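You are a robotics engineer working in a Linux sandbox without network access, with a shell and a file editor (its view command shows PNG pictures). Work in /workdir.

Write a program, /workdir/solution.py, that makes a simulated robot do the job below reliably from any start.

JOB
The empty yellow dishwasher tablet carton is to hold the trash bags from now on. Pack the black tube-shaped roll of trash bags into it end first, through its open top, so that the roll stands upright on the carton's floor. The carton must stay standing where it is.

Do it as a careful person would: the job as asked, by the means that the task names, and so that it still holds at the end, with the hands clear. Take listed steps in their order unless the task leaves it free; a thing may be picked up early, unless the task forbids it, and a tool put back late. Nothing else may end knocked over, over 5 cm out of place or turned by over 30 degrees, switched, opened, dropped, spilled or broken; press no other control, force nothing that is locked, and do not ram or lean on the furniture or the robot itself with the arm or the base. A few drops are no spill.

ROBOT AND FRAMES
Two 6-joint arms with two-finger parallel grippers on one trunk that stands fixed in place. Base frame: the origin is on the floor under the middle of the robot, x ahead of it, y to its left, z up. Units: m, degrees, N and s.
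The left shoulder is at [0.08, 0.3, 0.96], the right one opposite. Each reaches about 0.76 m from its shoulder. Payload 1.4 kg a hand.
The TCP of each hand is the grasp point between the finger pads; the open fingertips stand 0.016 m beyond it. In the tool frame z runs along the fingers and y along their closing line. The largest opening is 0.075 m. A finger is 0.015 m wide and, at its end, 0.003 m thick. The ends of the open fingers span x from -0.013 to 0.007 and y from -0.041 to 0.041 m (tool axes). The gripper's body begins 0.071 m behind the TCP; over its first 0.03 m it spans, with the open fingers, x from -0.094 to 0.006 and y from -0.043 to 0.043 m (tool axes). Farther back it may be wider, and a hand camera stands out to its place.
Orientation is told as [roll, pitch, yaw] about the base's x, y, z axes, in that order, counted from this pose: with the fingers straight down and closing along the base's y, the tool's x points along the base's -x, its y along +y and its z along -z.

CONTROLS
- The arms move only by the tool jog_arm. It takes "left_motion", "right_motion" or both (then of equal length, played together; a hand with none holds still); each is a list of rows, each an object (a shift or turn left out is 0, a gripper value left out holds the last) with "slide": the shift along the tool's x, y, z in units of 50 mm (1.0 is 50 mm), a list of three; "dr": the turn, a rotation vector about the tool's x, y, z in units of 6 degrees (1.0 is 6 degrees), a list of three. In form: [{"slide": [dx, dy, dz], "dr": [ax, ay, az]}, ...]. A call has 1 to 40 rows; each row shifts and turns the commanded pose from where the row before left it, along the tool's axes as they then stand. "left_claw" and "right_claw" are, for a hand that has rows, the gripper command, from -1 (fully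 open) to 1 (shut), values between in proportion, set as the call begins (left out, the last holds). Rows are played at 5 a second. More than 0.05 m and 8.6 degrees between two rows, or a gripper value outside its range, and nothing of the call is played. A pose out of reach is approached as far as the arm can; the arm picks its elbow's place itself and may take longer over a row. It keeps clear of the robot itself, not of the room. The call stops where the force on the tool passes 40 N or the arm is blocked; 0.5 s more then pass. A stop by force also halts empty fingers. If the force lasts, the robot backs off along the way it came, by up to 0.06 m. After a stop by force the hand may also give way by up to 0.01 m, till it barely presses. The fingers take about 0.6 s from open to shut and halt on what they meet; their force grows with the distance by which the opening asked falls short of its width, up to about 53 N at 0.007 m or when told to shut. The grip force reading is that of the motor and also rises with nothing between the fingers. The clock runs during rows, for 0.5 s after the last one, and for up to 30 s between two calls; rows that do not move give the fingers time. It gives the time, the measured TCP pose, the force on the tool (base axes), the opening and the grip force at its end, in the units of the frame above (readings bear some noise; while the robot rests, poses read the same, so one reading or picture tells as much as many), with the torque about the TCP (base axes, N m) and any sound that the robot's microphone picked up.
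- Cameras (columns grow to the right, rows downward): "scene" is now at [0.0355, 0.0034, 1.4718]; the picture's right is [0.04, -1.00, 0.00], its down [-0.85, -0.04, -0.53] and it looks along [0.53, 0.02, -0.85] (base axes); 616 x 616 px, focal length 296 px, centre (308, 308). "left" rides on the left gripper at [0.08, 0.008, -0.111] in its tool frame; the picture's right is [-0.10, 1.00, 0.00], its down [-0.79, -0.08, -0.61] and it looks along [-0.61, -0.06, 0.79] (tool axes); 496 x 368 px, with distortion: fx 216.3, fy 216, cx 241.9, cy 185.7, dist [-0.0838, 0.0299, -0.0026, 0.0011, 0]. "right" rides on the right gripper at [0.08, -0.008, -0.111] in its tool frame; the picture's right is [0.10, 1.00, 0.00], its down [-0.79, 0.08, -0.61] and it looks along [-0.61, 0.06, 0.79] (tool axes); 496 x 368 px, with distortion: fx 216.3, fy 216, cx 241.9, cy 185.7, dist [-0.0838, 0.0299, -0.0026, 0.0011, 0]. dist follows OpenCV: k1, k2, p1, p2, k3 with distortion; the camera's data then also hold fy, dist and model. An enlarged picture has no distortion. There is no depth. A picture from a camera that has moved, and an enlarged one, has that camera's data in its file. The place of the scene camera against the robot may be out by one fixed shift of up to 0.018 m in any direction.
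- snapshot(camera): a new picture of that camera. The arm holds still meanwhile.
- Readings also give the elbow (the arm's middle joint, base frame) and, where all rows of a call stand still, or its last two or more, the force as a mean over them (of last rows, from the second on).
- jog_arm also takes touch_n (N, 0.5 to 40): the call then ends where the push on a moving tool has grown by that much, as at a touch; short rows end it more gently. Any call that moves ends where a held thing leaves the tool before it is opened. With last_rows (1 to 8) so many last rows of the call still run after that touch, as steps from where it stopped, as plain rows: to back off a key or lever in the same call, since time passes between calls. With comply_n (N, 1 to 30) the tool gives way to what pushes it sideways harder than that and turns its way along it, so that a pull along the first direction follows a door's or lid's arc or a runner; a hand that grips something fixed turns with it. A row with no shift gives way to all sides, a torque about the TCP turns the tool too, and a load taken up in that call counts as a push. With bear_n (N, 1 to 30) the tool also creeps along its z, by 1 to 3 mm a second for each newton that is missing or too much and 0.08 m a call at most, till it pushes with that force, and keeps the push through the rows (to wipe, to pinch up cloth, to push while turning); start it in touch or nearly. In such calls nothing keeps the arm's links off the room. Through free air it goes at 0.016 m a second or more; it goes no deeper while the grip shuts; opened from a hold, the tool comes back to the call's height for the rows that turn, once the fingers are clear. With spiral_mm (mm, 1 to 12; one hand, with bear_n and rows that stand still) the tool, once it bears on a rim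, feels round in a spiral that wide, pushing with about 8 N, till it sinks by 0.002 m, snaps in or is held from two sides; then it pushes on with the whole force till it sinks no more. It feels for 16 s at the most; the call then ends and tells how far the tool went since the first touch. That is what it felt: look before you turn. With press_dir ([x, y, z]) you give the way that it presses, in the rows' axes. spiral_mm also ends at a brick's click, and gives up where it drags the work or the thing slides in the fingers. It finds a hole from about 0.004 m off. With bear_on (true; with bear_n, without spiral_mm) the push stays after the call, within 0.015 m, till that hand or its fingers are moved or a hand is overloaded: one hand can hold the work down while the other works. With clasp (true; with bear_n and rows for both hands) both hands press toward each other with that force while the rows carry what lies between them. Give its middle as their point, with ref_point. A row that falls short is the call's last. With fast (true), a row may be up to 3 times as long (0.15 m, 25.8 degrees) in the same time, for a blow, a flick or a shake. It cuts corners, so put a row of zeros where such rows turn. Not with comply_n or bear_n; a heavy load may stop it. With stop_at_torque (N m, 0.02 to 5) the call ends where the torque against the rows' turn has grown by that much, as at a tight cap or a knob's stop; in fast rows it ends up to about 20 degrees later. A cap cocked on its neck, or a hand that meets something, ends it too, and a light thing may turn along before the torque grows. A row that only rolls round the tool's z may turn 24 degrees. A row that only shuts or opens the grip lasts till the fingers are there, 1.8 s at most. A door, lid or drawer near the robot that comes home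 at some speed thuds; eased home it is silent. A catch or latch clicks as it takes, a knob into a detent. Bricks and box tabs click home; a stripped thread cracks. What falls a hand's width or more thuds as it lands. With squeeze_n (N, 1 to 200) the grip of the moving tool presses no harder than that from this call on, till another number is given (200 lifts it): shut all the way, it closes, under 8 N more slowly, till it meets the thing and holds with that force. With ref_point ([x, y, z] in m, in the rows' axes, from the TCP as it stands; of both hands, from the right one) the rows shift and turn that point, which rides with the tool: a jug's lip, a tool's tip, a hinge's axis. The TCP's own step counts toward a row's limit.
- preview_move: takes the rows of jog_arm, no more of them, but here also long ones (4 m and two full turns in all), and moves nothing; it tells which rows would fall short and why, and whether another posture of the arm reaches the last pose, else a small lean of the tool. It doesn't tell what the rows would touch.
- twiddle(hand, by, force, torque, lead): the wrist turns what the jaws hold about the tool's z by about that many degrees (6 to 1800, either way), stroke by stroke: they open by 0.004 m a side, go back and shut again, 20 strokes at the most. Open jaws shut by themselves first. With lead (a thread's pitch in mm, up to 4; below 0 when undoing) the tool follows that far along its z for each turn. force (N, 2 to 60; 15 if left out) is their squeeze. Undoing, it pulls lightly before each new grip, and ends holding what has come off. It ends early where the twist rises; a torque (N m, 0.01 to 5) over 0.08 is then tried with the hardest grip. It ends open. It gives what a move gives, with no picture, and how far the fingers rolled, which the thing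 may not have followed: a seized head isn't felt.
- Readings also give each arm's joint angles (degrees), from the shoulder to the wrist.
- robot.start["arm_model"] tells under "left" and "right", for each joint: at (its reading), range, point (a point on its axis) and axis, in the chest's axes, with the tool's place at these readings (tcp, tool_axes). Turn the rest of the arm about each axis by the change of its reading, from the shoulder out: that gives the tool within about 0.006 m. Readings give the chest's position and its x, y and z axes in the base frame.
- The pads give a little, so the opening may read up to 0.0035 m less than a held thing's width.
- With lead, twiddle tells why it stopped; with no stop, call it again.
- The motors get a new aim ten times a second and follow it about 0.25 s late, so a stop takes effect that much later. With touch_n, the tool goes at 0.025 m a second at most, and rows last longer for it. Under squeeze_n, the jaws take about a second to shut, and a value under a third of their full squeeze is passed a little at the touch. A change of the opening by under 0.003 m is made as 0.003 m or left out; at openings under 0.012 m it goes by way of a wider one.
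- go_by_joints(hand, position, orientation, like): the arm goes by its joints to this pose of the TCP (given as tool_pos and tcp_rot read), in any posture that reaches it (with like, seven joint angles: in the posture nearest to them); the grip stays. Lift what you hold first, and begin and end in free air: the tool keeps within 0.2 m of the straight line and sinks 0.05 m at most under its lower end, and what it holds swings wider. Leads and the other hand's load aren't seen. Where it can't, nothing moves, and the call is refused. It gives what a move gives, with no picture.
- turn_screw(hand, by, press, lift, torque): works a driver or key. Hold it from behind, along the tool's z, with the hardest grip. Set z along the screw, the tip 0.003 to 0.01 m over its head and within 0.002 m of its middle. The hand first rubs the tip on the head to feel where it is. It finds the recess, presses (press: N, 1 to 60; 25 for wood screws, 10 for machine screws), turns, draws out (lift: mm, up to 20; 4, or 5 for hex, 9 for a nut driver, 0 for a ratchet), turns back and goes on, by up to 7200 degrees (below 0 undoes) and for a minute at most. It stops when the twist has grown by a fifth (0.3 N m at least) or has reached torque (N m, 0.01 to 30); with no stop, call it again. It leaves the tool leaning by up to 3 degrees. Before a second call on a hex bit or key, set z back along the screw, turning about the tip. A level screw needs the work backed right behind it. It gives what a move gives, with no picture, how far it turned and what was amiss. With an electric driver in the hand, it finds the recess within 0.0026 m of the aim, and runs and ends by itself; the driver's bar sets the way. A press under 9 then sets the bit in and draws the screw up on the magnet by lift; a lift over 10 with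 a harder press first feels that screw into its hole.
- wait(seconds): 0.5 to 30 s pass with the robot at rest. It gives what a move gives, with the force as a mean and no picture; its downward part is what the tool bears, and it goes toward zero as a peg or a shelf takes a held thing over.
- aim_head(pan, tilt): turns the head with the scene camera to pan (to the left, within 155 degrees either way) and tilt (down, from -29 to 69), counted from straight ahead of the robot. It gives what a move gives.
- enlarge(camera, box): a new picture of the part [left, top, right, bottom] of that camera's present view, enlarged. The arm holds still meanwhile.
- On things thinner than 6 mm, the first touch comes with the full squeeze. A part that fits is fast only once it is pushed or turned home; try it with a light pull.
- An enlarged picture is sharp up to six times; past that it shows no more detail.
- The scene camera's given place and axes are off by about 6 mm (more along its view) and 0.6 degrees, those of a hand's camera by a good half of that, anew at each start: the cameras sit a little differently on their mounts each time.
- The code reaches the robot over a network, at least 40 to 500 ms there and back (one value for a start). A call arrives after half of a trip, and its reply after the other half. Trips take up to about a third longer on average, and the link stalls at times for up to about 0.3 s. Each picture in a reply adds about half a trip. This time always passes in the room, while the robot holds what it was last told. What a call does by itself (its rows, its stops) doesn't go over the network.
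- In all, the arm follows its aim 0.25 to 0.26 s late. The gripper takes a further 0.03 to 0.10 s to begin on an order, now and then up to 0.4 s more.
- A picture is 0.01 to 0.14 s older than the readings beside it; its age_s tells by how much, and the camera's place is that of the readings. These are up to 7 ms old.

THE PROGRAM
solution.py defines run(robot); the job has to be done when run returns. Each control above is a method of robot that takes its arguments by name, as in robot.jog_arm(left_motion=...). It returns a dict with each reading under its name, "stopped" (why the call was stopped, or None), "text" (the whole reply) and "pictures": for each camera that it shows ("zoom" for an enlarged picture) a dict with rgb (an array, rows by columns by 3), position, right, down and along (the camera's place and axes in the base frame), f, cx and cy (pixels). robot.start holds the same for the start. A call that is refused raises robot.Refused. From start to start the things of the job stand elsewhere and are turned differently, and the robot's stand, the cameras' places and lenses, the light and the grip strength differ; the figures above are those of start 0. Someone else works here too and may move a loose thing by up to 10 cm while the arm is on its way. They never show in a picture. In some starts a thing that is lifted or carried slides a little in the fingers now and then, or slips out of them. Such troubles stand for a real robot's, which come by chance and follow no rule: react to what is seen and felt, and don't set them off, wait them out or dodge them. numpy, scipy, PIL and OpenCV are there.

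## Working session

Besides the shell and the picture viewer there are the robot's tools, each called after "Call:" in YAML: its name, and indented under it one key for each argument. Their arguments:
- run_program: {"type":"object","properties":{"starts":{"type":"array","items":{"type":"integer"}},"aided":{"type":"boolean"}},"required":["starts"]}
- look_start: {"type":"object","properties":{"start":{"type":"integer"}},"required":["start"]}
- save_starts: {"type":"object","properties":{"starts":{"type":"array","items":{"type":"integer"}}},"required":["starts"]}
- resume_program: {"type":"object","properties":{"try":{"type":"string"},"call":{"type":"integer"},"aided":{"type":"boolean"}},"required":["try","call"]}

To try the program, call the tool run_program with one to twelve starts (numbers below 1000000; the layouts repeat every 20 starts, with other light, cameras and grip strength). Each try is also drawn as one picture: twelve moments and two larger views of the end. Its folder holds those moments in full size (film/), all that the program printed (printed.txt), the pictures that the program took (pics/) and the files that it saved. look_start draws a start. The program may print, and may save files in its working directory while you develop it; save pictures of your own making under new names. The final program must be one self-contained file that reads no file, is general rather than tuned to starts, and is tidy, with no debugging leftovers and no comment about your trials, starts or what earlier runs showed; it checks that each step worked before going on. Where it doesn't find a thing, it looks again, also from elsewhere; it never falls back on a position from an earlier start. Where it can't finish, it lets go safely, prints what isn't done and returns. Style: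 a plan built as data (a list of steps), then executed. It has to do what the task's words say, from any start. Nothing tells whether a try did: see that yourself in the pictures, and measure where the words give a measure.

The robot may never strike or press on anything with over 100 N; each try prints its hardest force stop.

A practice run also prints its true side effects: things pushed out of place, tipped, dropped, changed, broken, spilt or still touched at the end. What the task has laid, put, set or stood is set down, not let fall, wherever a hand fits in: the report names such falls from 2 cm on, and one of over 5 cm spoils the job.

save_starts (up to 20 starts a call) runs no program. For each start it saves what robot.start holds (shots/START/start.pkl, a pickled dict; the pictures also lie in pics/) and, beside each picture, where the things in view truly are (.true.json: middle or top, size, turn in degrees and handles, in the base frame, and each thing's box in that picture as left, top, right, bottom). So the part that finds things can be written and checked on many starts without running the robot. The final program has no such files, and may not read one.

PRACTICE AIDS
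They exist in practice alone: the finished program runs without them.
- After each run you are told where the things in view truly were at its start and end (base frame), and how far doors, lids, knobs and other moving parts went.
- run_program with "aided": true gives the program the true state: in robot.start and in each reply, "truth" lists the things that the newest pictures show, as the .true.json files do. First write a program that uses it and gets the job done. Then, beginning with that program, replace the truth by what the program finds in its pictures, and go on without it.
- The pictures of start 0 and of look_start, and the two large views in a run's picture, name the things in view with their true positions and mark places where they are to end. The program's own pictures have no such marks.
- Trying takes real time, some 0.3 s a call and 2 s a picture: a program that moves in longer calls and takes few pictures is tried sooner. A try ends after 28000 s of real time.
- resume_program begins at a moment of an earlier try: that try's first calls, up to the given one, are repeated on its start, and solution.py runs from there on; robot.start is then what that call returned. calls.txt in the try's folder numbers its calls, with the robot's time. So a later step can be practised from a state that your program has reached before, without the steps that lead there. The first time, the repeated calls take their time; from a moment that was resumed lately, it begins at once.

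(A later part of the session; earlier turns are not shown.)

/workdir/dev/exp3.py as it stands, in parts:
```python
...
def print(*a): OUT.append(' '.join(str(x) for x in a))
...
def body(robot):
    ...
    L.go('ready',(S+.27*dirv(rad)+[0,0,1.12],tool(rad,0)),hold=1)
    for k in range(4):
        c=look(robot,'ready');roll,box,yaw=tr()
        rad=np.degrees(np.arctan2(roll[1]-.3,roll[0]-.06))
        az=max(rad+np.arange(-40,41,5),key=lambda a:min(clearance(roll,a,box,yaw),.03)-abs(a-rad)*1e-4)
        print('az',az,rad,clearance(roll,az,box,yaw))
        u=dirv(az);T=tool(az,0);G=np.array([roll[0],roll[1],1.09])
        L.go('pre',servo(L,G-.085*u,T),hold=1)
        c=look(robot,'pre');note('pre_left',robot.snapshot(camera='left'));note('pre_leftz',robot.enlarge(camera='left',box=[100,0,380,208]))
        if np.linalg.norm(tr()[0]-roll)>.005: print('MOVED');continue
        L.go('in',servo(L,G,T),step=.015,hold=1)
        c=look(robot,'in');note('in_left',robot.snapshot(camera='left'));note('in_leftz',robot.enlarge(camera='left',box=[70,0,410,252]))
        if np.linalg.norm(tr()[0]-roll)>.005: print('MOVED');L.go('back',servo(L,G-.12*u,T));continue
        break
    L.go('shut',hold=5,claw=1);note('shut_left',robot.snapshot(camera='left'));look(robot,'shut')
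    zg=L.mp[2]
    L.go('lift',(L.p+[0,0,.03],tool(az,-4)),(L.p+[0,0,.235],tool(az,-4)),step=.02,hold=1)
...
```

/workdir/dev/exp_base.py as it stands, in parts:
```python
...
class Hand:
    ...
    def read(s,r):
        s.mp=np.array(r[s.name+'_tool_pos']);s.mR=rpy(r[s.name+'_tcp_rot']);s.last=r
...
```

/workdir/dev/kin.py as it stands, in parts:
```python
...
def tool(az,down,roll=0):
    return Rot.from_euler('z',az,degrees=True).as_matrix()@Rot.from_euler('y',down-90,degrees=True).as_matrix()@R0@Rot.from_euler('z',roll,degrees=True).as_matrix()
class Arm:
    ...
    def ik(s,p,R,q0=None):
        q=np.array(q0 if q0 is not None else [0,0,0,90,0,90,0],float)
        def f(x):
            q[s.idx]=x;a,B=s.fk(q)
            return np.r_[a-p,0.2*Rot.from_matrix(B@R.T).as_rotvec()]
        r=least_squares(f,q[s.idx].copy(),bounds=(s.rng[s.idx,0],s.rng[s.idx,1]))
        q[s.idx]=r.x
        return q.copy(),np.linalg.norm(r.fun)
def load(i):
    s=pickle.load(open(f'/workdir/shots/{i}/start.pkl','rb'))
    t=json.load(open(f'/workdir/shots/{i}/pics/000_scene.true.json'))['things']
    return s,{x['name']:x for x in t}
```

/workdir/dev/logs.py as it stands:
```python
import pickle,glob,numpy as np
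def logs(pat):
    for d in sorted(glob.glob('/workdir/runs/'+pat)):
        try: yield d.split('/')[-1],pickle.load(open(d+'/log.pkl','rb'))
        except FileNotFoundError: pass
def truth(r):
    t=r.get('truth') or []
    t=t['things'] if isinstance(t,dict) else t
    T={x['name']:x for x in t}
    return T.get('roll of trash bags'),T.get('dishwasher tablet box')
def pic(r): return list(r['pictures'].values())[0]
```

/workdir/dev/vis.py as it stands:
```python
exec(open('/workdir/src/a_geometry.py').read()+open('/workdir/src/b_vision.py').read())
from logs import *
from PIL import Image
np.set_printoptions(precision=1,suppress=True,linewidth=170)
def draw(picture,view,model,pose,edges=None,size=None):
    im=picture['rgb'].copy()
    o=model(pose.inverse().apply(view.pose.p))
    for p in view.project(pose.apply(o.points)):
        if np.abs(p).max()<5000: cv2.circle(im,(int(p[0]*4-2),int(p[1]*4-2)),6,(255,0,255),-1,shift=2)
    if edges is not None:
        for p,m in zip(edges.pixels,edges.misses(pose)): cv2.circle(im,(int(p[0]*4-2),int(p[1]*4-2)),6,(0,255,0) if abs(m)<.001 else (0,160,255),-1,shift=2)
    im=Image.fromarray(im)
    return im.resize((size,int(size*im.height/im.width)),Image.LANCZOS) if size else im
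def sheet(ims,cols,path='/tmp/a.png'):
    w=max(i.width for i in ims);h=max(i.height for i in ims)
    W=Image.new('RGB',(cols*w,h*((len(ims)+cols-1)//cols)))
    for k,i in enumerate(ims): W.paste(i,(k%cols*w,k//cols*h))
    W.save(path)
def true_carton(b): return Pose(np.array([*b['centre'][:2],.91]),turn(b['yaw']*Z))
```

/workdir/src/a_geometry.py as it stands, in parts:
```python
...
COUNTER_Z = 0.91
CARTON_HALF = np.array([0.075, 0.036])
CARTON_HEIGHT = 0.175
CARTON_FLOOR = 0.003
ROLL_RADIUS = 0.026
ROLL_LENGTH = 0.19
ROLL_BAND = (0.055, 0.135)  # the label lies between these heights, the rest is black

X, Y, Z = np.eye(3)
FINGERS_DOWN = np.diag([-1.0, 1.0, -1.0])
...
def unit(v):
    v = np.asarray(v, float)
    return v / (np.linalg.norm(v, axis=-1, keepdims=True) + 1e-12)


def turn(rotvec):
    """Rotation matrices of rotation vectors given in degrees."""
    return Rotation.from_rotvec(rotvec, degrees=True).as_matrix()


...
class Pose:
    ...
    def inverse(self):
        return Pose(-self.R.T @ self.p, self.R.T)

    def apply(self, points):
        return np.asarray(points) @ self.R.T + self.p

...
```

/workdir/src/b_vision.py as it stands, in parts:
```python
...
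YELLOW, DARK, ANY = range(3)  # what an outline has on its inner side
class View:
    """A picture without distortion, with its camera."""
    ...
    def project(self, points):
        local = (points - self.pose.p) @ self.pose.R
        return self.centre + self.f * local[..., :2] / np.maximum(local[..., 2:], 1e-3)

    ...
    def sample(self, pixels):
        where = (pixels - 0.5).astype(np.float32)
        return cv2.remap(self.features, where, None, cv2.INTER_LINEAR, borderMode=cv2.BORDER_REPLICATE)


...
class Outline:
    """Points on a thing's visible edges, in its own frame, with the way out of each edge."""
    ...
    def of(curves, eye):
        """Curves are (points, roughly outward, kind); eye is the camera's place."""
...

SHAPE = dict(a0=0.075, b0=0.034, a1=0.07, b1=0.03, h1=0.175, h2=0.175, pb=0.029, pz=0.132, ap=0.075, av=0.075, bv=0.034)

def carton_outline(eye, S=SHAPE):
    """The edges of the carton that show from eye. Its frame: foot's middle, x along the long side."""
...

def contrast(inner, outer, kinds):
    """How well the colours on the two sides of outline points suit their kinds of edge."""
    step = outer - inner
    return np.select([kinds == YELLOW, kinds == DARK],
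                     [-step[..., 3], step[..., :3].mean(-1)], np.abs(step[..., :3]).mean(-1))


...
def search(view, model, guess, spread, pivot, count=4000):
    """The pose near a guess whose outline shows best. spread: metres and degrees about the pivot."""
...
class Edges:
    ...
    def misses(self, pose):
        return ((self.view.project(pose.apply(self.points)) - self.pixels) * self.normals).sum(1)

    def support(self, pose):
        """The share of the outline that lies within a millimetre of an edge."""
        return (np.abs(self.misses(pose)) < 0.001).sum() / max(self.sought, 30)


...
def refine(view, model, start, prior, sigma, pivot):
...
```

View /tmp/a.png

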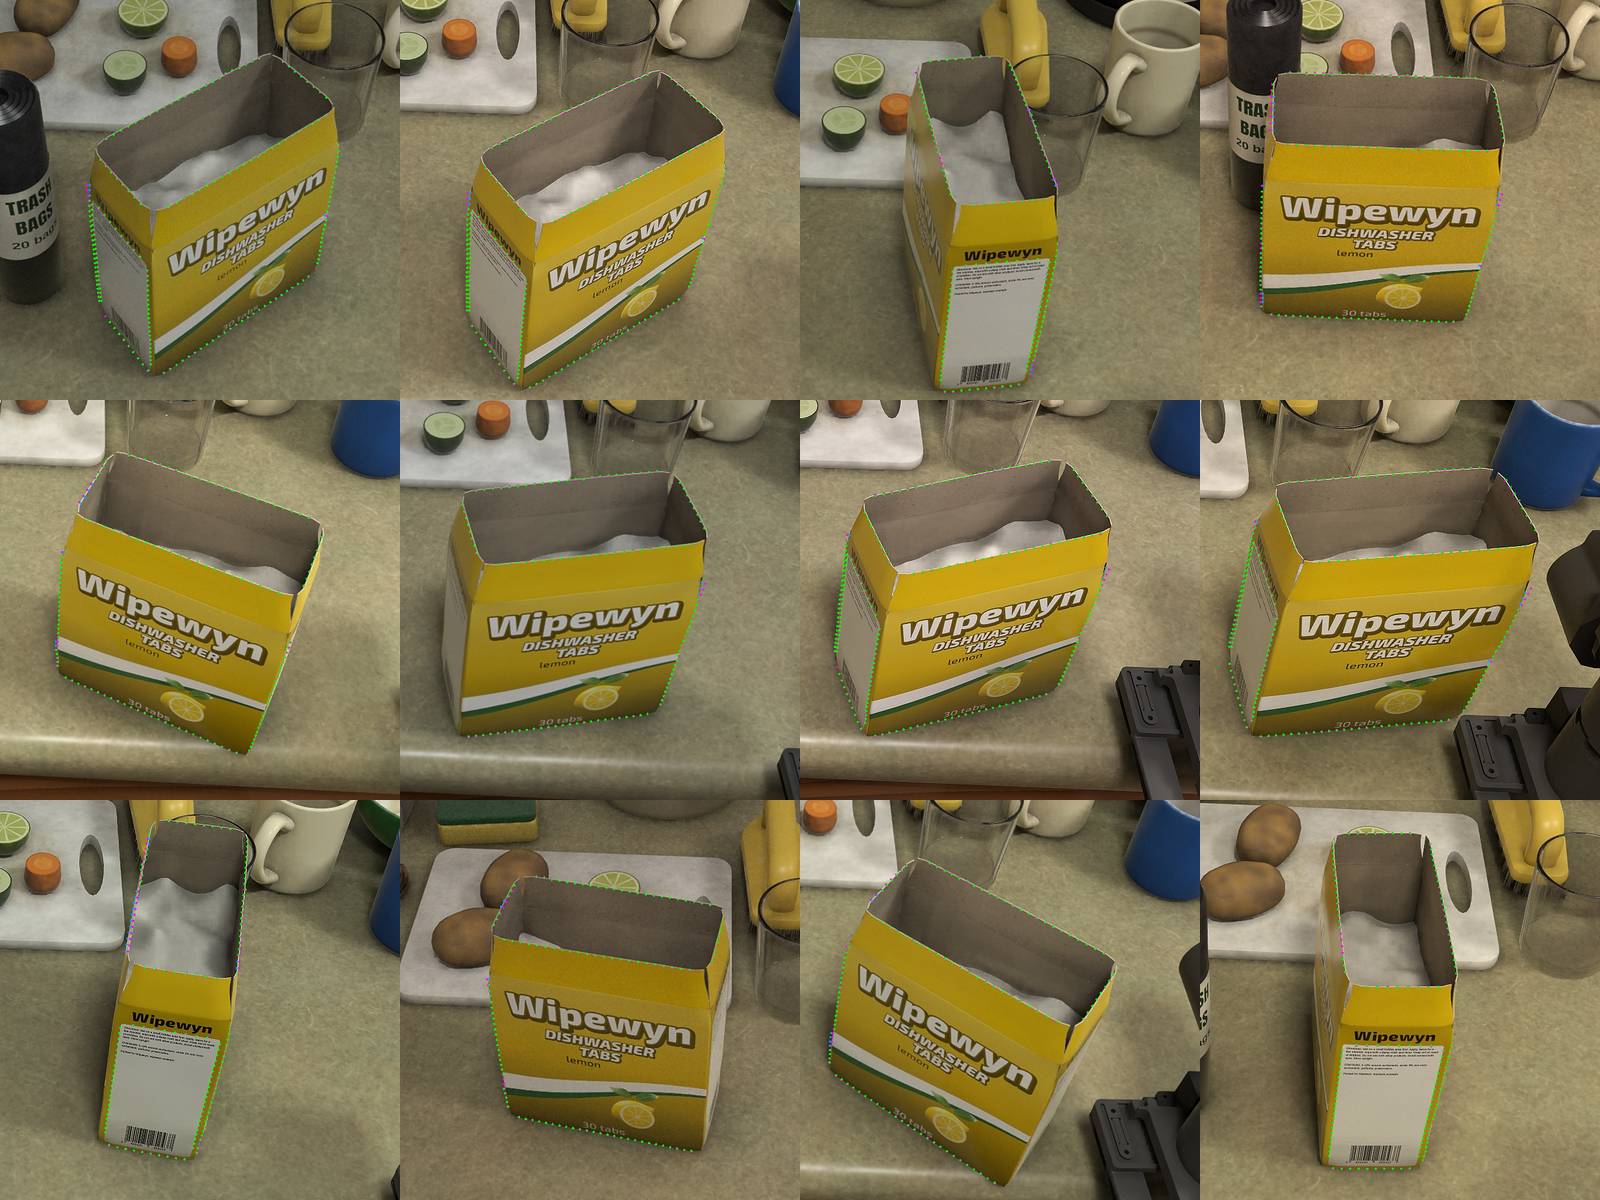

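```bash
cd /workdir; python3 - <<'EOF'
s=open('src/b_vision.py').read()
a=s.index("SHAPE = dict");b=s.index("def contrast(")
s=s[:a]+'''def carton_outline(eye):
    """The carton's edges that show from eye. Its frame: the middle of its foot, x along its length."""
    (body_x, body_y), (rim_x, rim_y), (panel_y, panel_z), top = CARTON_BODY, CARTON_RIM, CARTON_PANEL, CARTON_HEIGHT
    above = eye[2] > top + 0.02
    curves = []

    def line(start, end, outward, kind):
        count = int(np.linalg.norm(np.subtract(end, start)) / 0.005)
        curves.append((np.linspace(start, end, count), outward, kind))

    def facing(k, side):
        return (side * eye[k] - CARTON_BODY[k]) / np.linalg.norm(eye[:2])

    for s in (1, -1):
        end, side = facing(0, s), facing(1, s)
        if side > 0.1 or above:
            line([-0.058, s * rim_y, top], [0.058, s * rim_y, top], Z, YELLOW if side > 0.1 else ANY)
        if end > 0.1 or above:
            line([s * rim_x, -0.02, top], [s * rim_x, 0.02, top], Z, YELLOW if end > 0.1 else ANY)
        if side > 0.25:
            line([-0.065, s * body_y, 0], [0.065, s * body_y, 0], -Z, YELLOW)
        if end > 0.25:
            line([s * body_x, -0.026, 0], [s * body_x, 0.026, 0], -Z, YELLOW)
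            line([s * body_x, -0.022, panel_z], [s * body_x, 0.022, panel_z], -Z, YELLOW)
        for t in (1, -1):
            side = facing(1, t)
            if end > 0.25:
                line([s * body_x, t * panel_y, 0.015], [s * body_x, t * panel_y, 0.125], -t * Y, YELLOW)
            if (end > 0.25 and side < -0.1) or (side > 0.25 and end < 0):
                line([s * body_x, t * body_y, 0.01], [s * body_x, t * body_y, 0.14], t * Y if end > 0 else s * X, YELLOW)
    return Outline.of(curves, eye)


def roll_outline(eye, low=0.0, high=ROLL_LENGTH):
    """The roll's silhouette between two heights. Its frame: the middle of its foot, z along it."""
    toward = np.arctan2(eye[1], eye[0])
    graze = np.arccos(min(ROLL_RADIUS / (np.linalg.norm(eye[:2]) + 1e-9), 1))
    curves = []

    def spokes(angles):
        return np.stack([np.cos(toward + angles), np.sin(toward + angles), np.zeros_like(angles)], -1)

    for start, end, kind in ((0, ROLL_BAND[0], DARK), (*ROLL_BAND, ANY), (ROLL_BAND[1], ROLL_LENGTH, DARK)):
        heights = np.arange(max(start, low) + 0.004, min(end, high) - 0.002, 0.004)
        if len(heights) > 1:
            curves += [(ROLL_RADIUS * spoke + heights[:, None] * Z, spoke, kind)
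                       for spoke in spokes(np.array([graze, -graze]))]
    for height, outward in ((0, -Z), (ROLL_LENGTH, Z)):
        if low <= height <= high:
            face_shows = (eye - height * Z) @ outward > 0
            arc = spokes(np.linspace(-1.15, 1.15, 17) + np.pi * face_shows)
            curves.append((ROLL_RADIUS * arc + height * Z - ROLL_BEVEL * (arc + outward), arc + outward, DARK))
    return Outline.of(curves, eye)


'''+s[b:]
open('src/b_vision.py','w').write(s)
s=open('src/a_geometry.py').read()
s=s.replace("CARTON_HALF = np.array([0.075, 0.036])\n","CARTON_BODY = np.array([0.073, 0.034])  # half length and half width\nCARTON_RIM = np.array([0.069, 0.0315])\nCARTON_PANEL = (0.030, 0.129)  # half width and top of the white print on each end\n")
s=s.replace("ROLL_LENGTH = 0.19\n","ROLL_LENGTH = 0.19\nROLL_BEVEL = 0.0005\n")
open('src/a_geometry.py','w').write(s)
EOF
cat > dev/t_roll.py <<'EOF'
from vis import *
from functools import partial
RIM=np.array([0,0,.12]);MID=np.array([0,0,.095])
csig=np.array([.03,.03,.015,.7,.7,10])
ims=[];ims2=[]
for n,L in logs('00[45]*'):
    D=dict(L);p=pic(D['zbox']);v=View(p);a,b=truth(D['first_scene']);T=true_carton(b)
    C,sc=search(v,carton_outline,T,np.array([.025,.025,.02,1,1,4]),RIM);C,e=refine(v,carton_outline,C,T,csig,RIM)
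    fix=T@C.inverse()
    p=pic(D['zroll']);v=View(p);G=Pose(np.array(a['centre'])-MID,np.eye(3))
    P,sc=search(v,roll_outline,G,np.array([.025,.025,.02,1,1,0]),MID);P,e=refine(v,roll_outline,P,G,np.array([.03,.03,.03,1,1,.1]),MID)
    line=f"{n:13s} stand {((fix@P).apply(MID)-a['centre'])*1000} sc={sc:.2f} sup={e.support(P):.2f} |"
    ims.append(draw(p,v,roll_outline,P,e,280))
    for k in (0,1,2):
        p=pic(D[f'zheld{k}']);v=View(p);a,b=truth(D[f'd{k}_scene']);G=Pose(np.array(a['centre'])-MID,np.eye(3))
        m=partial(roll_outline,high=.11)
        P,sc=search(v,m,G,np.array([.025,.025,.02,6,6,0]),MID);P,e=refine(v,m,P,G,np.array([.03,.03,.03,5,5,.1]),MID)
        line+=f" {((fix@P).apply(MID)-a['centre'])*1000} {(fix@P).tilt:.1f}/{a['tilt']} {e.support(P):.2f}"
        if k==1: ims2.append(draw(p,v,m,P,e,280))
    print(line)
sheet(ims+ims2,6)
EOF
cd dev; time python3 t_roll.py
```

```text
004_start0    stand [  7.8   2.  -11.5] sc=0.47 sup=0.60 | [ 6.6 -0.2 -9.8] 4.7/6 0.94 [ 1.2 -0.1 -5.7] 3.3/3 0.75 [ 4.3 -0.6 -5.5] 1.7/2 0.78
004_start1    stand [ 8.6  1.1 -9. ] sc=0.61 sup=0.73 | [-13.8   9.8  18.9] 4.6/1 0.72 [-7.8 14.8 19.8] 9.4/1 0.61 [-29.   13.9  39. ] 4.4/1 0.64
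004_start3    stand [ 12.2   1.3 -15. ] sc=0.62 sup=0.65 | [ 3.9 -2.9 -6.3] 7.2/0 0.72 [  4.4  -1.5 -31.5] 3.0/3 0.59 [ 18.1  -4.5 -33.3] 2.6/1 0.65
004_start5    stand [ 12.6  -1.2 -15. ] sc=0.41 sup=0.60 | [  2.6  -0.2 -11.3] 5.2/4 0.88 [ 1.   0.2 -9.5] 4.3/2 0.86 [-0.6 -0.1 -8.7] 5.8/0 0.87
005_start109  stand [  9.8   3.1 -13.5] sc=0.49 sup=0.61 | [ 20.8  -2.4 -23.6] 2.2/4 0.84 [-15.9  34.5  13.7] 4.1/5 0.58 [-9.6 33.2 -4.9] 4.5/4 0.57
005_start130  stand [ 15.    0.7 -16.9] sc=0.63 sup=0.76 | [ 4.9 -0.2 -9.2] 1.2/1 0.93 [  7.8  -0.9 -12.1] 0.8/3 0.88 [  7.2  -0.1 -10.9] 1.4/1 0.90
005_start151  stand [ 6.  -1.5 -8.5] sc=0.65 sup=0.78 | [-3.9  1.8 -4.2] 3.0/3 0.81 [ 28.4 -11.2 -33.9] 3.2/2 0.90 [ 27.5 -10.2 -32.6] 3.2/2 0.93
005_start174  stand [  6.3  -0.2 -10.7] sc=0.56 sup=0.76 | [ 27.   -6.3 -25.6] 2.7/2 0.86 [ 28.5  -9.1 -29.2] 0.9/2 0.80 [ 29.1  -9.  -32.7] 1.9/3 0.94
005_start24   stand [ 6.3  0.6 -8.7] sc=0.58 sup=0.82 | [ 1.7 -2.1 16.1] 2.8/1 0.71 [ 2.5 -1.3 -6. ] 1.4/1 0.87 [ 3.4 -2.2 -7.6] 3.0/1 0.90
005_start46   stand [ 6.   2.4 -8.5] sc=0.57 sup=0.72 | [ 3.8 -1.  -7.5] 2.5/4 0.80 [  8.6  -0.6 -14.2] 2.4/4 0.77 [ 3.2 -0.9 -8.4] 3.3/4 0.83
005_start67   stand [  5.8  -1.  -10.3] sc=0.59 sup=0.80 | [ 63.6 -18.5 -35.6] 4.6/2 0.75 [ 64.9 -21.1 -44. ] 2.6/3 0.70 [  5.7  -2.6 -11.1] 6.9/2 0.71
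005_start88   stand [ 7.4  1.1 -9.4] sc=0.59 sup=0.72 | [  3.8  -0.5 -27.7] 1.7/1 0.62 [-22.5  18.  -19. ] 8.5/2 0.59 [ -9.   16.9 -25.1] 8.9/1 0.57
real	0m12.959s
user	0m13.200s
sys	0m0.417s
```

View /tmp/a.png

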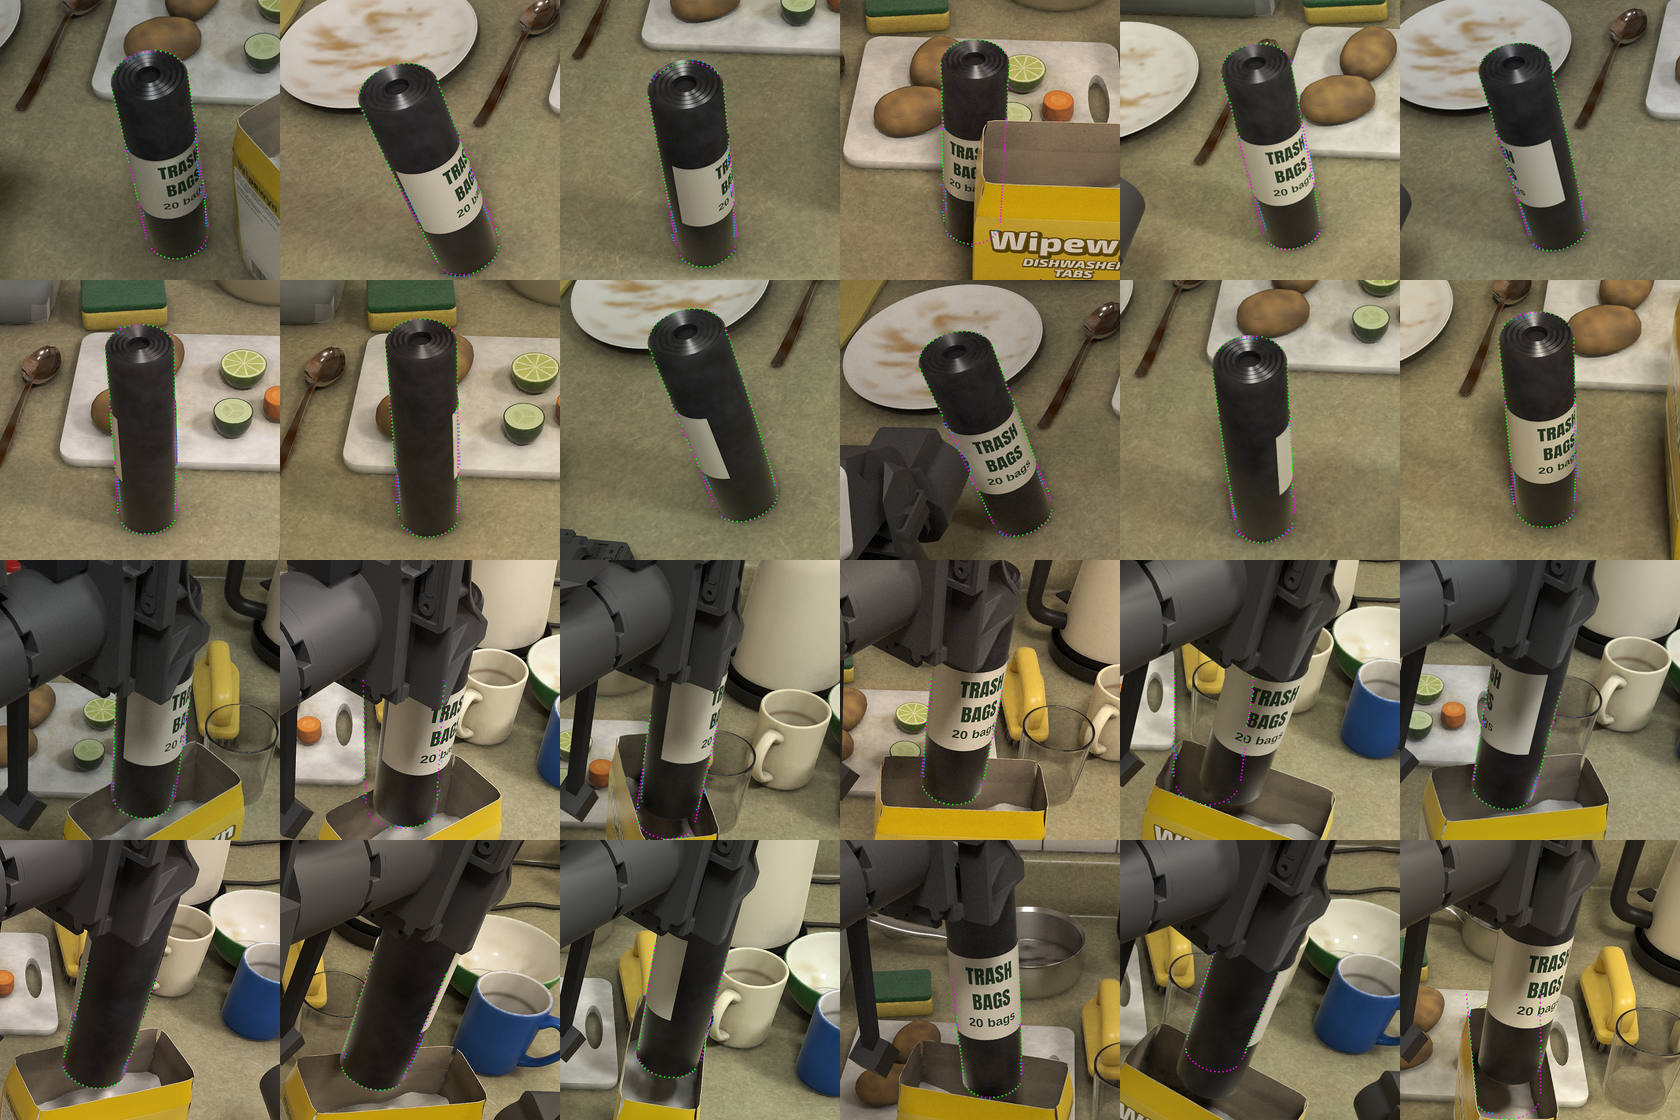

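```bash
cd /workdir/dev; cat > view_ik.py <<'EOF'
from kin import *
np.set_printoptions(precision=0,suppress=True,linewidth=150)
s,t=load(2)
A=Arm(s['arm_model']['right'],np.array(s['chest position']))
def dirv(az): return np.array([np.cos(np.radians(az)),np.sin(np.radians(az)),0])
for cx,cy in [(.38,-.13),(.447,-.18),(.553,-.06),(.54,.057),(.43,0.),(.35,-.25),(.6,-.2),(.6,.15),(.35,.1)]:
    out=[]
    for psi in (55,70,80):
        for D in (.28,):
            R=tool(psi-17,8,-90);cam=np.array([cx,cy,1.14])-D*dirv(psi)
            p=cam-R@[.08,-.008,-.111]
            q,e=A.ik(p,R,[0,-10,0,120,-20,90,-90])
            out.append(f"{psi}:{q[A.idx]} e={e:.3f}")
    print(cx,cy,*out)
EOF
python3 view_ik.py
```

```text
0.38 -0.13 55:[  6. -80. 148.  31.  58. -95.] e=0.000 70:[ -29.  -58.  146.   31.   12. -118.] e=0.015 80:[ -30.  -44.  147.   16.    2. -118.] e=0.034
0.447 -0.18 55:[ -24.  -57.  148.   16.   29. -104.] e=0.000 70:[ -32.  -35.  141.   12.    9. -118.] e=0.019 80:[ -32.  -23.  138.    3.    2. -118.] e=0.038
0.553 -0.06 55:[ 19. -26. 141. -16.  71. -93.] e=0.000 70:[   1.  -16.  133.  -14.   39. -100.] e=0.000 80:[  -5.   -5.  122.   -6.   23. -109.] e=0.000
0.54 0.057 55:[ 44. -13. 132. -21.  96. -89.] e=0.000 70:[ 26. -12. 131. -20.  63. -94.] e=0.000 80:[ 17.  -6. 125. -18.  44. -98.] e=0.000
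0.43 0.0 55:[ 56. -44. 148.  -5. 108. -87.] e=0.000 70:[ 25. -46. 148.  -3.  63. -94.] e=0.000 80:[   9.  -36.  144.   -4.   37. -101.] e=0.000
0.35 -0.25 55:[ -59.  -67.  150.   35.    2. -118.] e=0.062 70:[ -51.  -50.  149.   19.    2. -118.] e=0.086 80:[ -47.  -40.  146.   11.    2. -118.] e=0.104
0.6 -0.2 55:[ -14.  -15.  133.  -14.   38. -100.] e=0.000 70:[ -23.    1.  114.    4.   16. -118.] e=0.001 80:[ -25.   12.  105.    2.    6. -118.] e=0.021
0.6 0.15 55:[ 48.  11. 109. -22. 100. -89.] e=0.000 70:[ 35.  10. 110. -21.  72. -93.] e=0.000 80:[ 27.  14. 105. -19.  54. -96.] e=0.000
0.35 0.1 55:[ 88. -24. 138. -12. 139. -81.] e=0.000 70:[ 70. -39. 146.  -9. 107. -88.] e=0.000 80:[ 51. -42. 147.  -7.  78. -92.] e=0.000
```

```bash
cd /workdir/dev; cat > cal_roll.py <<'EOF'
from vis import *
RIM=np.array([0,0,.12]);MID=np.array([0,0,.095])
csig=np.array([.03,.03,.015,.7,.7,10])
ims=[]
for n,L in logs('00[45]*'):
    if n not in('005_start151','005_start88','005_start130','005_start67'): continue
    D=dict(L);p=pic(D['zbox']);v=View(p);a,b=truth(D['first_scene']);T=true_carton(b)
    C,sc=search(v,carton_outline,T,np.array([.025,.025,.02,1,1,4]),RIM);C,e=refine(v,carton_outline,C,T,csig,RIM)
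    fix=T@C.inverse()
    p=pic(D['zroll']);v=View(p);G=fix.inverse()@Pose(np.array(a['centre'])-MID,np.eye(3))
    P,e=refine(v,roll_outline,G,G,np.array([.003,.003,.0003,.2,.2,.1]),MID)
    m=e.misses(P)*-1000;z=e.points[:,2]
    print(n,((fix@P).apply(MID)-a['centre'])*1000,'outward miss mm',[round(float(np.median(m[(z>lo)&(z<hi)])),2) for lo,hi in((-1,.002),(.002,.03),(.03,.055),(.055,.135),(.135,.16),(.16,.188),(.188,1))])
    eye=P.inverse().apply(v.pose.p);t=unit(np.r_[eye[:2],0])
    out=[]
    for ang in(-40,-20,0,20,40):
        h=np.arange(0.02,.17,.0002);px=v.project(P.apply(.0255*(turn(ang*Z)@t)+h[:,None]*Z));f=v.sample(px[None])[0,:,1];g=f[4:]-f[:-4]
        if g.max()>.4: out.append((round(h[g[:250].argmax()+2]*1000,1),round(h[500+g[500:].argmin()+2]*1000,1)))
    print('   label',out)
    im=Image.fromarray(p['rgb']);u=v.project(P.apply([[0,0,0.01],[0,0,.18]]))
    for q in u: ims.append(im.crop((q[0]-100,q[1]-100,q[0]+100,q[1]+100)).resize((400,400),Image.BICUBIC))
sheet(ims,4)
EOF
python3 cal_roll.py | sed 's/np.float64//g'
```

```text
005_start130 [ 1.2 -4.3 -0.1] outward miss mm [0.11, -0.67, -0.36, -0.28, -0.83, -0.84, nan]
   label [((56.8), (126.2)), ((56.6), (126.2)), ((56.2), (126.2)), ((56.0), (126.0))]
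005_start151 [ 0.  -2.4 -0.1] outward miss mm [0.27, -1.29, -0.95, 0.35, -0.46, -0.54, -1.6]
   label []
005_start67 [ 0.3 -1.9 -0.1] outward miss mm [0.42, -1.65, -1.33, -0.12, -0.44, -0.69, -1.97]
   label [((56.4), (126.6))]
005_start88 [ 0.8 -0.3 -0.1] outward miss mm [0.11, 0.33, 0.04, -0.06, -0.32, -0.39, -2.1]
   label [((57.0), (127.4)), ((57.2), (127.6)), ((57.0), (127.6)), ((57.0), (127.6)), ((56.4), (127.4))]
numpy/_core/fromnumeric.py:3860: RuntimeWarning: Mean of empty slice.
  return _methods._mean(a, axis=axis, dtype=dtype,
numpy/_core/_methods.py:144: RuntimeWarning: invalid value encountered in scalar divide
  ret = ret.dtype.type(ret / rcount)
```

View /tmp/a.png

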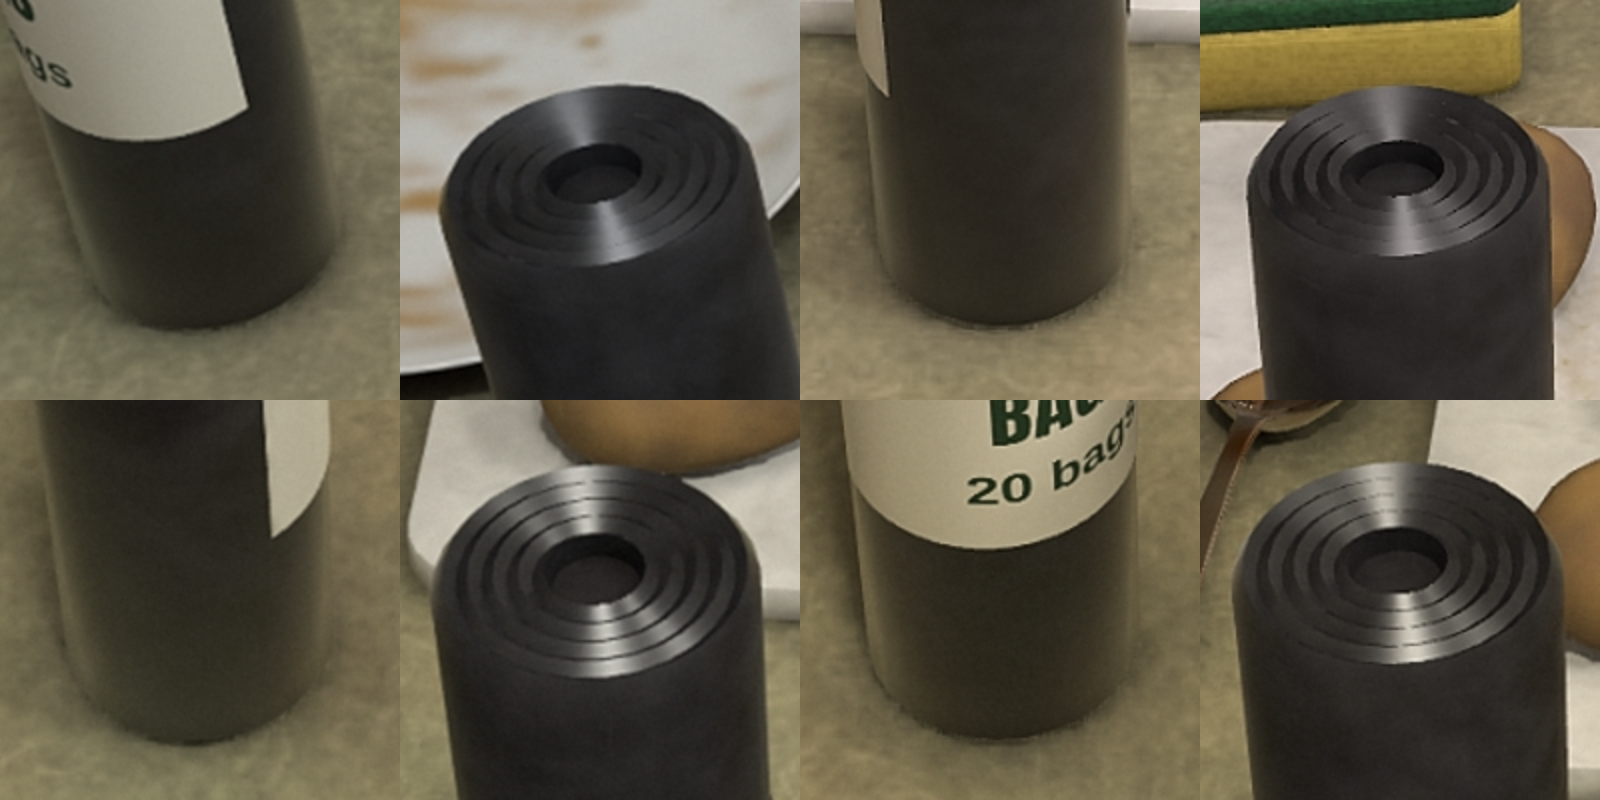

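```bash
cd /workdir; python3 - <<'EOF'
s=open('src/b_vision.py').read()
a=s.index("    for height, outward in ((0, -Z)");b=s.index("def contrast(")
s=s[:a]+'''    arc = np.linspace(-1.15, 1.15, 17)
    for height, outward, bevel in ((0, -Z, 0), (ROLL_LENGTH, Z, ROLL_BEVEL)):
        if low <= height <= high:
            rim = spokes(arc + np.pi * ((eye - height * Z) @ outward > 0))
            curves.append((ROLL_RADIUS * rim + height * Z - bevel * (rim + outward), rim + outward, DARK))
    for height, outward in zip(ROLL_BAND, (Z, -Z)):
        if low <= height <= high:
            curves.append((ROLL_RADIUS * spokes(arc[2:-2]) + height * Z, outward, DARK))
    return Outline.of(curves, eye)


'''+s[b:]
open('src/b_vision.py','w').write(s)
s=open('src/a_geometry.py').read()
s=s.replace("ROLL_RADIUS = 0.026","ROLL_RADIUS = 0.0256").replace("ROLL_BEVEL = 0.0005","ROLL_BEVEL = 0.0012").replace("(0.055, 0.135)","(0.057, 0.127)")
open('src/a_geometry.py','w').write(s)
EOF
cat >> dev/vis.py <<'EOF'
from functools import partial
def tool_of(r,h='left'): return Pose(np.array(r[h+'_tool_pos']),Rotation.from_euler('xyz',r[h+'_tcp_rot'],degrees=True).as_matrix()@FINGERS_DOWN)
def undist(p):
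    K=np.array([[p['f'],0,p['cx']-.5],[0,p['fy'],p['cy']-.5],[0,0,1]]);K2=np.array([[400,0,319.5],[0,400,359.5],[0,0,1]])
    m=cv2.initUndistortRectifyMap(K,np.array(p['dist']),None,K2,(640,480),cv2.CV_32FC1)
    return {**p,'rgb':cv2.remap(p['rgb'],*m,cv2.INTER_CUBIC),'f':400,'cx':320,'cy':360}
EOF
cat > dev/t_hand.py <<'EOF'
from vis import *
MID=np.array([0,0,.095]);TOP=np.array([0,0,.18])
ims=[]
for n,L in logs('00[45]*'):
    D=dict(L);line=f'{n:13s}'
    for k,mv in (('pre','pre'),('in','in'),('shut','shut'),('over','over')):
        p=pic(D[k+'_leftz']) if k+'_leftz' in D else undist(pic(D[k+'_left']))
        v=View(p);a,b=truth(D[(k if k!='over' else 'd0')+'_scene']);G=Pose(np.array(a['centre'])-MID,np.eye(3));H=tool_of(D[mv])
        if k in('shut','over'): G=H@inh
        m=partial(roll_outline,low=.07)
        P,sc=search(v,m,G,np.array([.025,.025,.025,6,6,0]),TOP);P,e=refine(v,m,P,G,np.array([.03,.03,.03,5,5,.1]),TOP)
        inh=H.inverse()@P
        top=inh.apply([0,0,.19])*1000;ax=inh.axis
        line+=f" | {top} dip={np.degrees(-ax[2]):4.1f} tw={np.degrees(ax[1]):4.1f} {sc:.2f} {e.support(P):.2f}"
        if n in('005_start151','005_start46','005_start24','005_start109','005_start67') and k!='shut': ims.append(draw(p,v,m,P,e,330))
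    print(line,truth(D['landed_scene'])[0]['foot_top_z'][0])
sheet(ims[0::3]+ims[1::3]+ims[2::3],5)
EOF
cd dev; time python3 t_hand.py
```

```text
004_start0    | [-27.4  -9.6  87.4] dip=-5.2 tw=-4.7 0.69 0.83 | [-27.7 -11.3   4.2] dip=-1.4 tw=-4.7 0.69 0.80 | [-29.4  -0.4   3.4] dip=-1.2 tw=-1.4 0.59 0.74 | [-30.2  -0.1   4.3] dip=-1.1 tw=-1.1 0.66 0.78 0.934
004_start1    | [-13.9  -6.   97.8] dip=-1.1 tw=-2.5 0.62 0.93 | [-22.4  -0.5   7.5] dip=-1.9 tw=-1.5 0.71 0.83 | [-20.8  -2.    8. ] dip=-1.3 tw=-2.4 0.59 0.87 | [-19.3  -2.    7.1] dip=-2.5 tw=-2.1 0.65 0.82 0.925
004_start3    | [-16.3  -0.8  81.8] dip=-3.7 tw=-1.0 0.80 0.90 | [-27.9   0.4  -3.3] dip=-0.1 tw=-0.7 0.73 0.85 | [-27.2   0.   -3.2] dip=-0.6 tw=-0.6 0.57 0.73 | [-27.4   0.4  -3.1] dip=-0.7 tw=-0.4 0.58 0.79 0.934
004_start5    | [-17.2  13.5  99. ] dip=-5.3 tw= 0.9 0.77 0.90 | [-23.4   7.3  19.6] dip=-2.1 tw= 0.6 0.74 0.75 | [-23.9   0.9  19.7] dip=-0.8 tw=-1.6 0.67 0.76 | [-22.    0.7  18.5] dip=-2.4 tw=-1.4 0.74 0.76 0.92
005_start109  | [-21.8   1.9 100. ] dip=-3.7 tw= 3.4 0.76 0.92 | [-21.3   1.7  11.2] dip=-2.2 tw= 3.4 0.80 0.88 | [-21.3   0.5  12.8] dip=-1.3 tw= 4.2 0.69 0.73 | [-22.3   0.   16.2] dip= 1.0 tw=-0.1 0.67 0.70 0.912
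005_start130  | [-26.1   1.9  88. ] dip=-1.2 tw= 0.9 0.71 0.95 | [-13.9   3.4  -0.6] dip=-1.4 tw= 1.7 0.73 0.94 | [-13.1   3.3  -0.8] dip=-2.1 tw= 2.1 0.62 0.86 | [-13.2   3.   -1.2] dip=-1.8 tw= 1.6 0.64 0.81 0.919
005_start151  | [-17.6   0.3  95.4] dip=-3.4 tw=-0.9 0.72 0.88 | [-5.9 -2.5  3.4] dip=-3.7 tw=-0.9 0.73 0.88 | [-7.2 -1.   3.4] dip=-3.9 tw=-0.3 0.62 0.81 | [-7.6 -1.3  3.5] dip=-3.5 tw=-0.4 0.54 0.80 0.913
005_start174  | [-33.    0.1  83.4] dip= 4.7 tw= 3.1 0.69 0.77 | [-22.6   2.5 -10.3] dip= 5.3 tw= 2.8 0.76 0.81 | [-23.5   3.8  -9.7] dip= 4.8 tw= 3.1 0.68 0.77 | [-21.2   3.2 -11.7] dip= 5.1 tw= 1.2 0.62 0.59 0.924
005_start24   | [-14.5   1.   92.2] dip=-4.2 tw= 2.2 0.71 0.90 | [-22.9   0.1   7. ] dip=-0.8 tw= 2.4 0.79 0.94 | [-22.2  -0.3   6.9] dip=-1.4 tw= 2.1 0.66 0.87 | [-22.4  -0.9   6.6] dip=-1.4 tw= 1.9 0.69 0.88 0.925
005_start46   | [-24.7  -1.4  87.4] dip=-1.7 tw=-5.0 0.61 0.88 | [-19.5  -3.2   0.1] dip=-0.8 tw=-4.7 0.71 0.83 | [-20.8  -4.3   1. ] dip= 1.2 tw=-6.3 0.58 0.82 | [-23.1  -1.3   3.7] dip= 6.4 tw=-2.3 0.71 0.65 0.912
005_start67   | [-26.    1.9  88.4] dip= 1.7 tw= 3.3 0.73 0.83 | [-14.1  -4.4   3.4] dip= 1.8 tw= 3.6 0.73 0.72 | [-13.7   0.4   4.2] dip= 0.3 tw= 4.9 0.60 0.69 | [-11.9  -1.2   4.3] dip=-1.1 tw= 1.0 0.54 0.72 0.916
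005_start88   | [-23.3   8.6  93.5] dip=-3.6 tw= 2.3 0.85 0.95 | [-20.4   5.4   6.3] dip=-2.3 tw= 2.6 0.80 0.95 | [-20.4   6.8   7.1] dip=-2.7 tw= 3.0 0.69 0.78 | [-27.3   7.6  12.8] dip= 2.9 tw= 0.5 0.71 0.69 0.919
real	0m10.500s
user	0m10.825s
sys	0m0.491s
```

View /tmp/a.png

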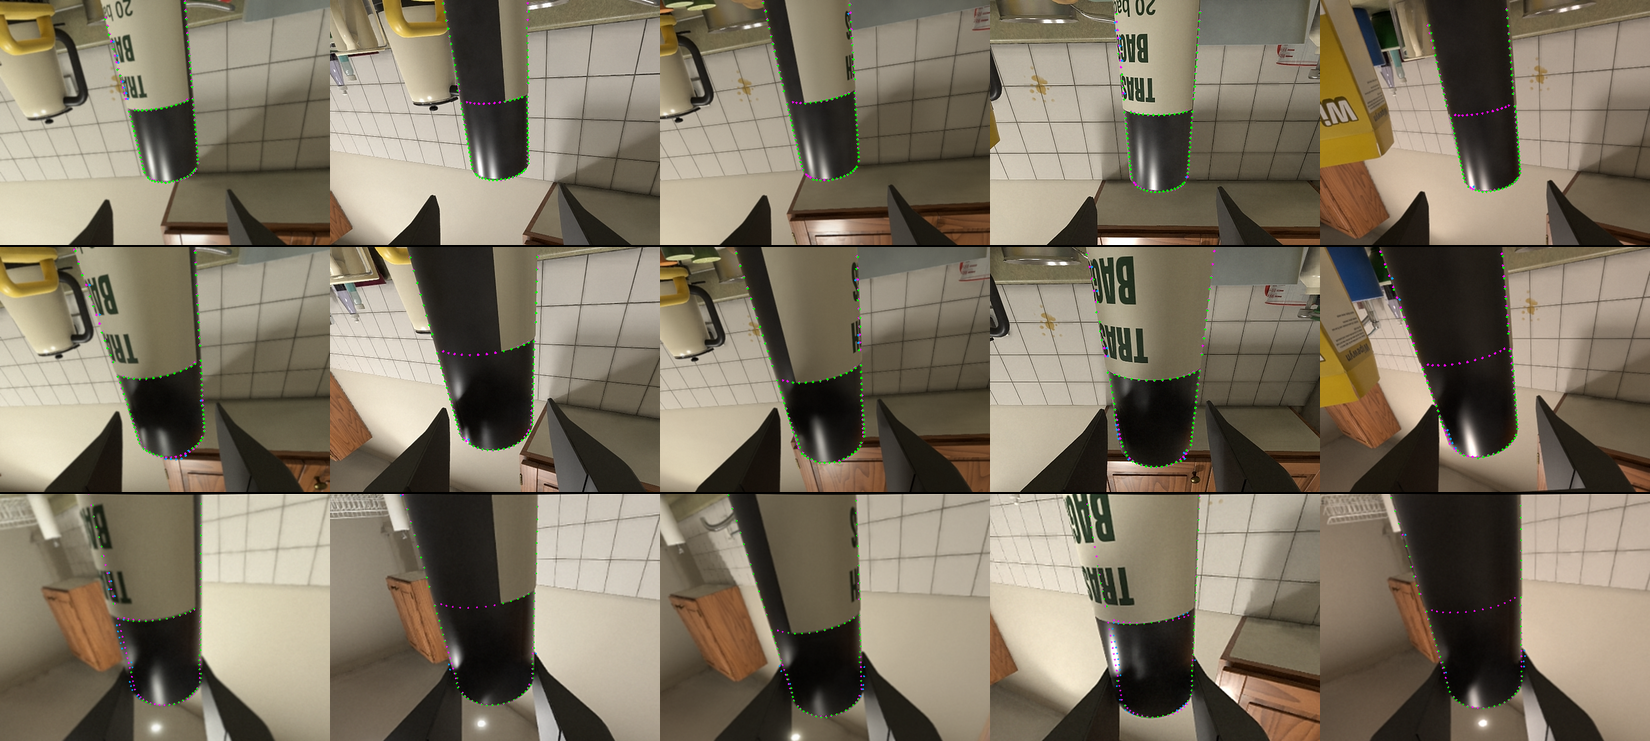

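```bash
cd /workdir/dev; cat > fing0.py <<'EOF'
from vis import *
n,L=next(logs('005_start67'));D=dict(L);p=undist(pic(D['pre_left']))
im=cv2.resize(np.clip((p['rgb']/255.)**.6*255,0,255).astype(np.uint8),None,fx=2,fy=2,interpolation=cv2.INTER_CUBIC)
for x in range(0,640,50): cv2.line(im,(2*x,0),(2*x,960),(0,255,255),1);cv2.putText(im,str(x),(2*x+2,520),0,.5,(255,0,0))
for y in range(0,480,50): cv2.line(im,(0,2*y),(1280,2*y),(0,255,255),1);cv2.putText(im,str(y),(2,2*y-2),0,.5,(255,0,0))
Image.fromarray(im[500:]).save('/tmp/a.png')
v=View(p);H=tool_of(D['pre'])
print(v.project(H.apply([[x,y,z] for y in(-.0375,.0375) for x,z in((.007,.016),(0,.016),(0,0),(.007,0))])))
EOF
python3 fing0.py
```

```text
[[217.9 317.9]
 [222.5 333.6]
 [213.7 359.2]
 [208.4 343. ]
 [422.6 300.5]
 [421.5 317.1]
 [431.  342.1]
 [432.6 324.7]]
```

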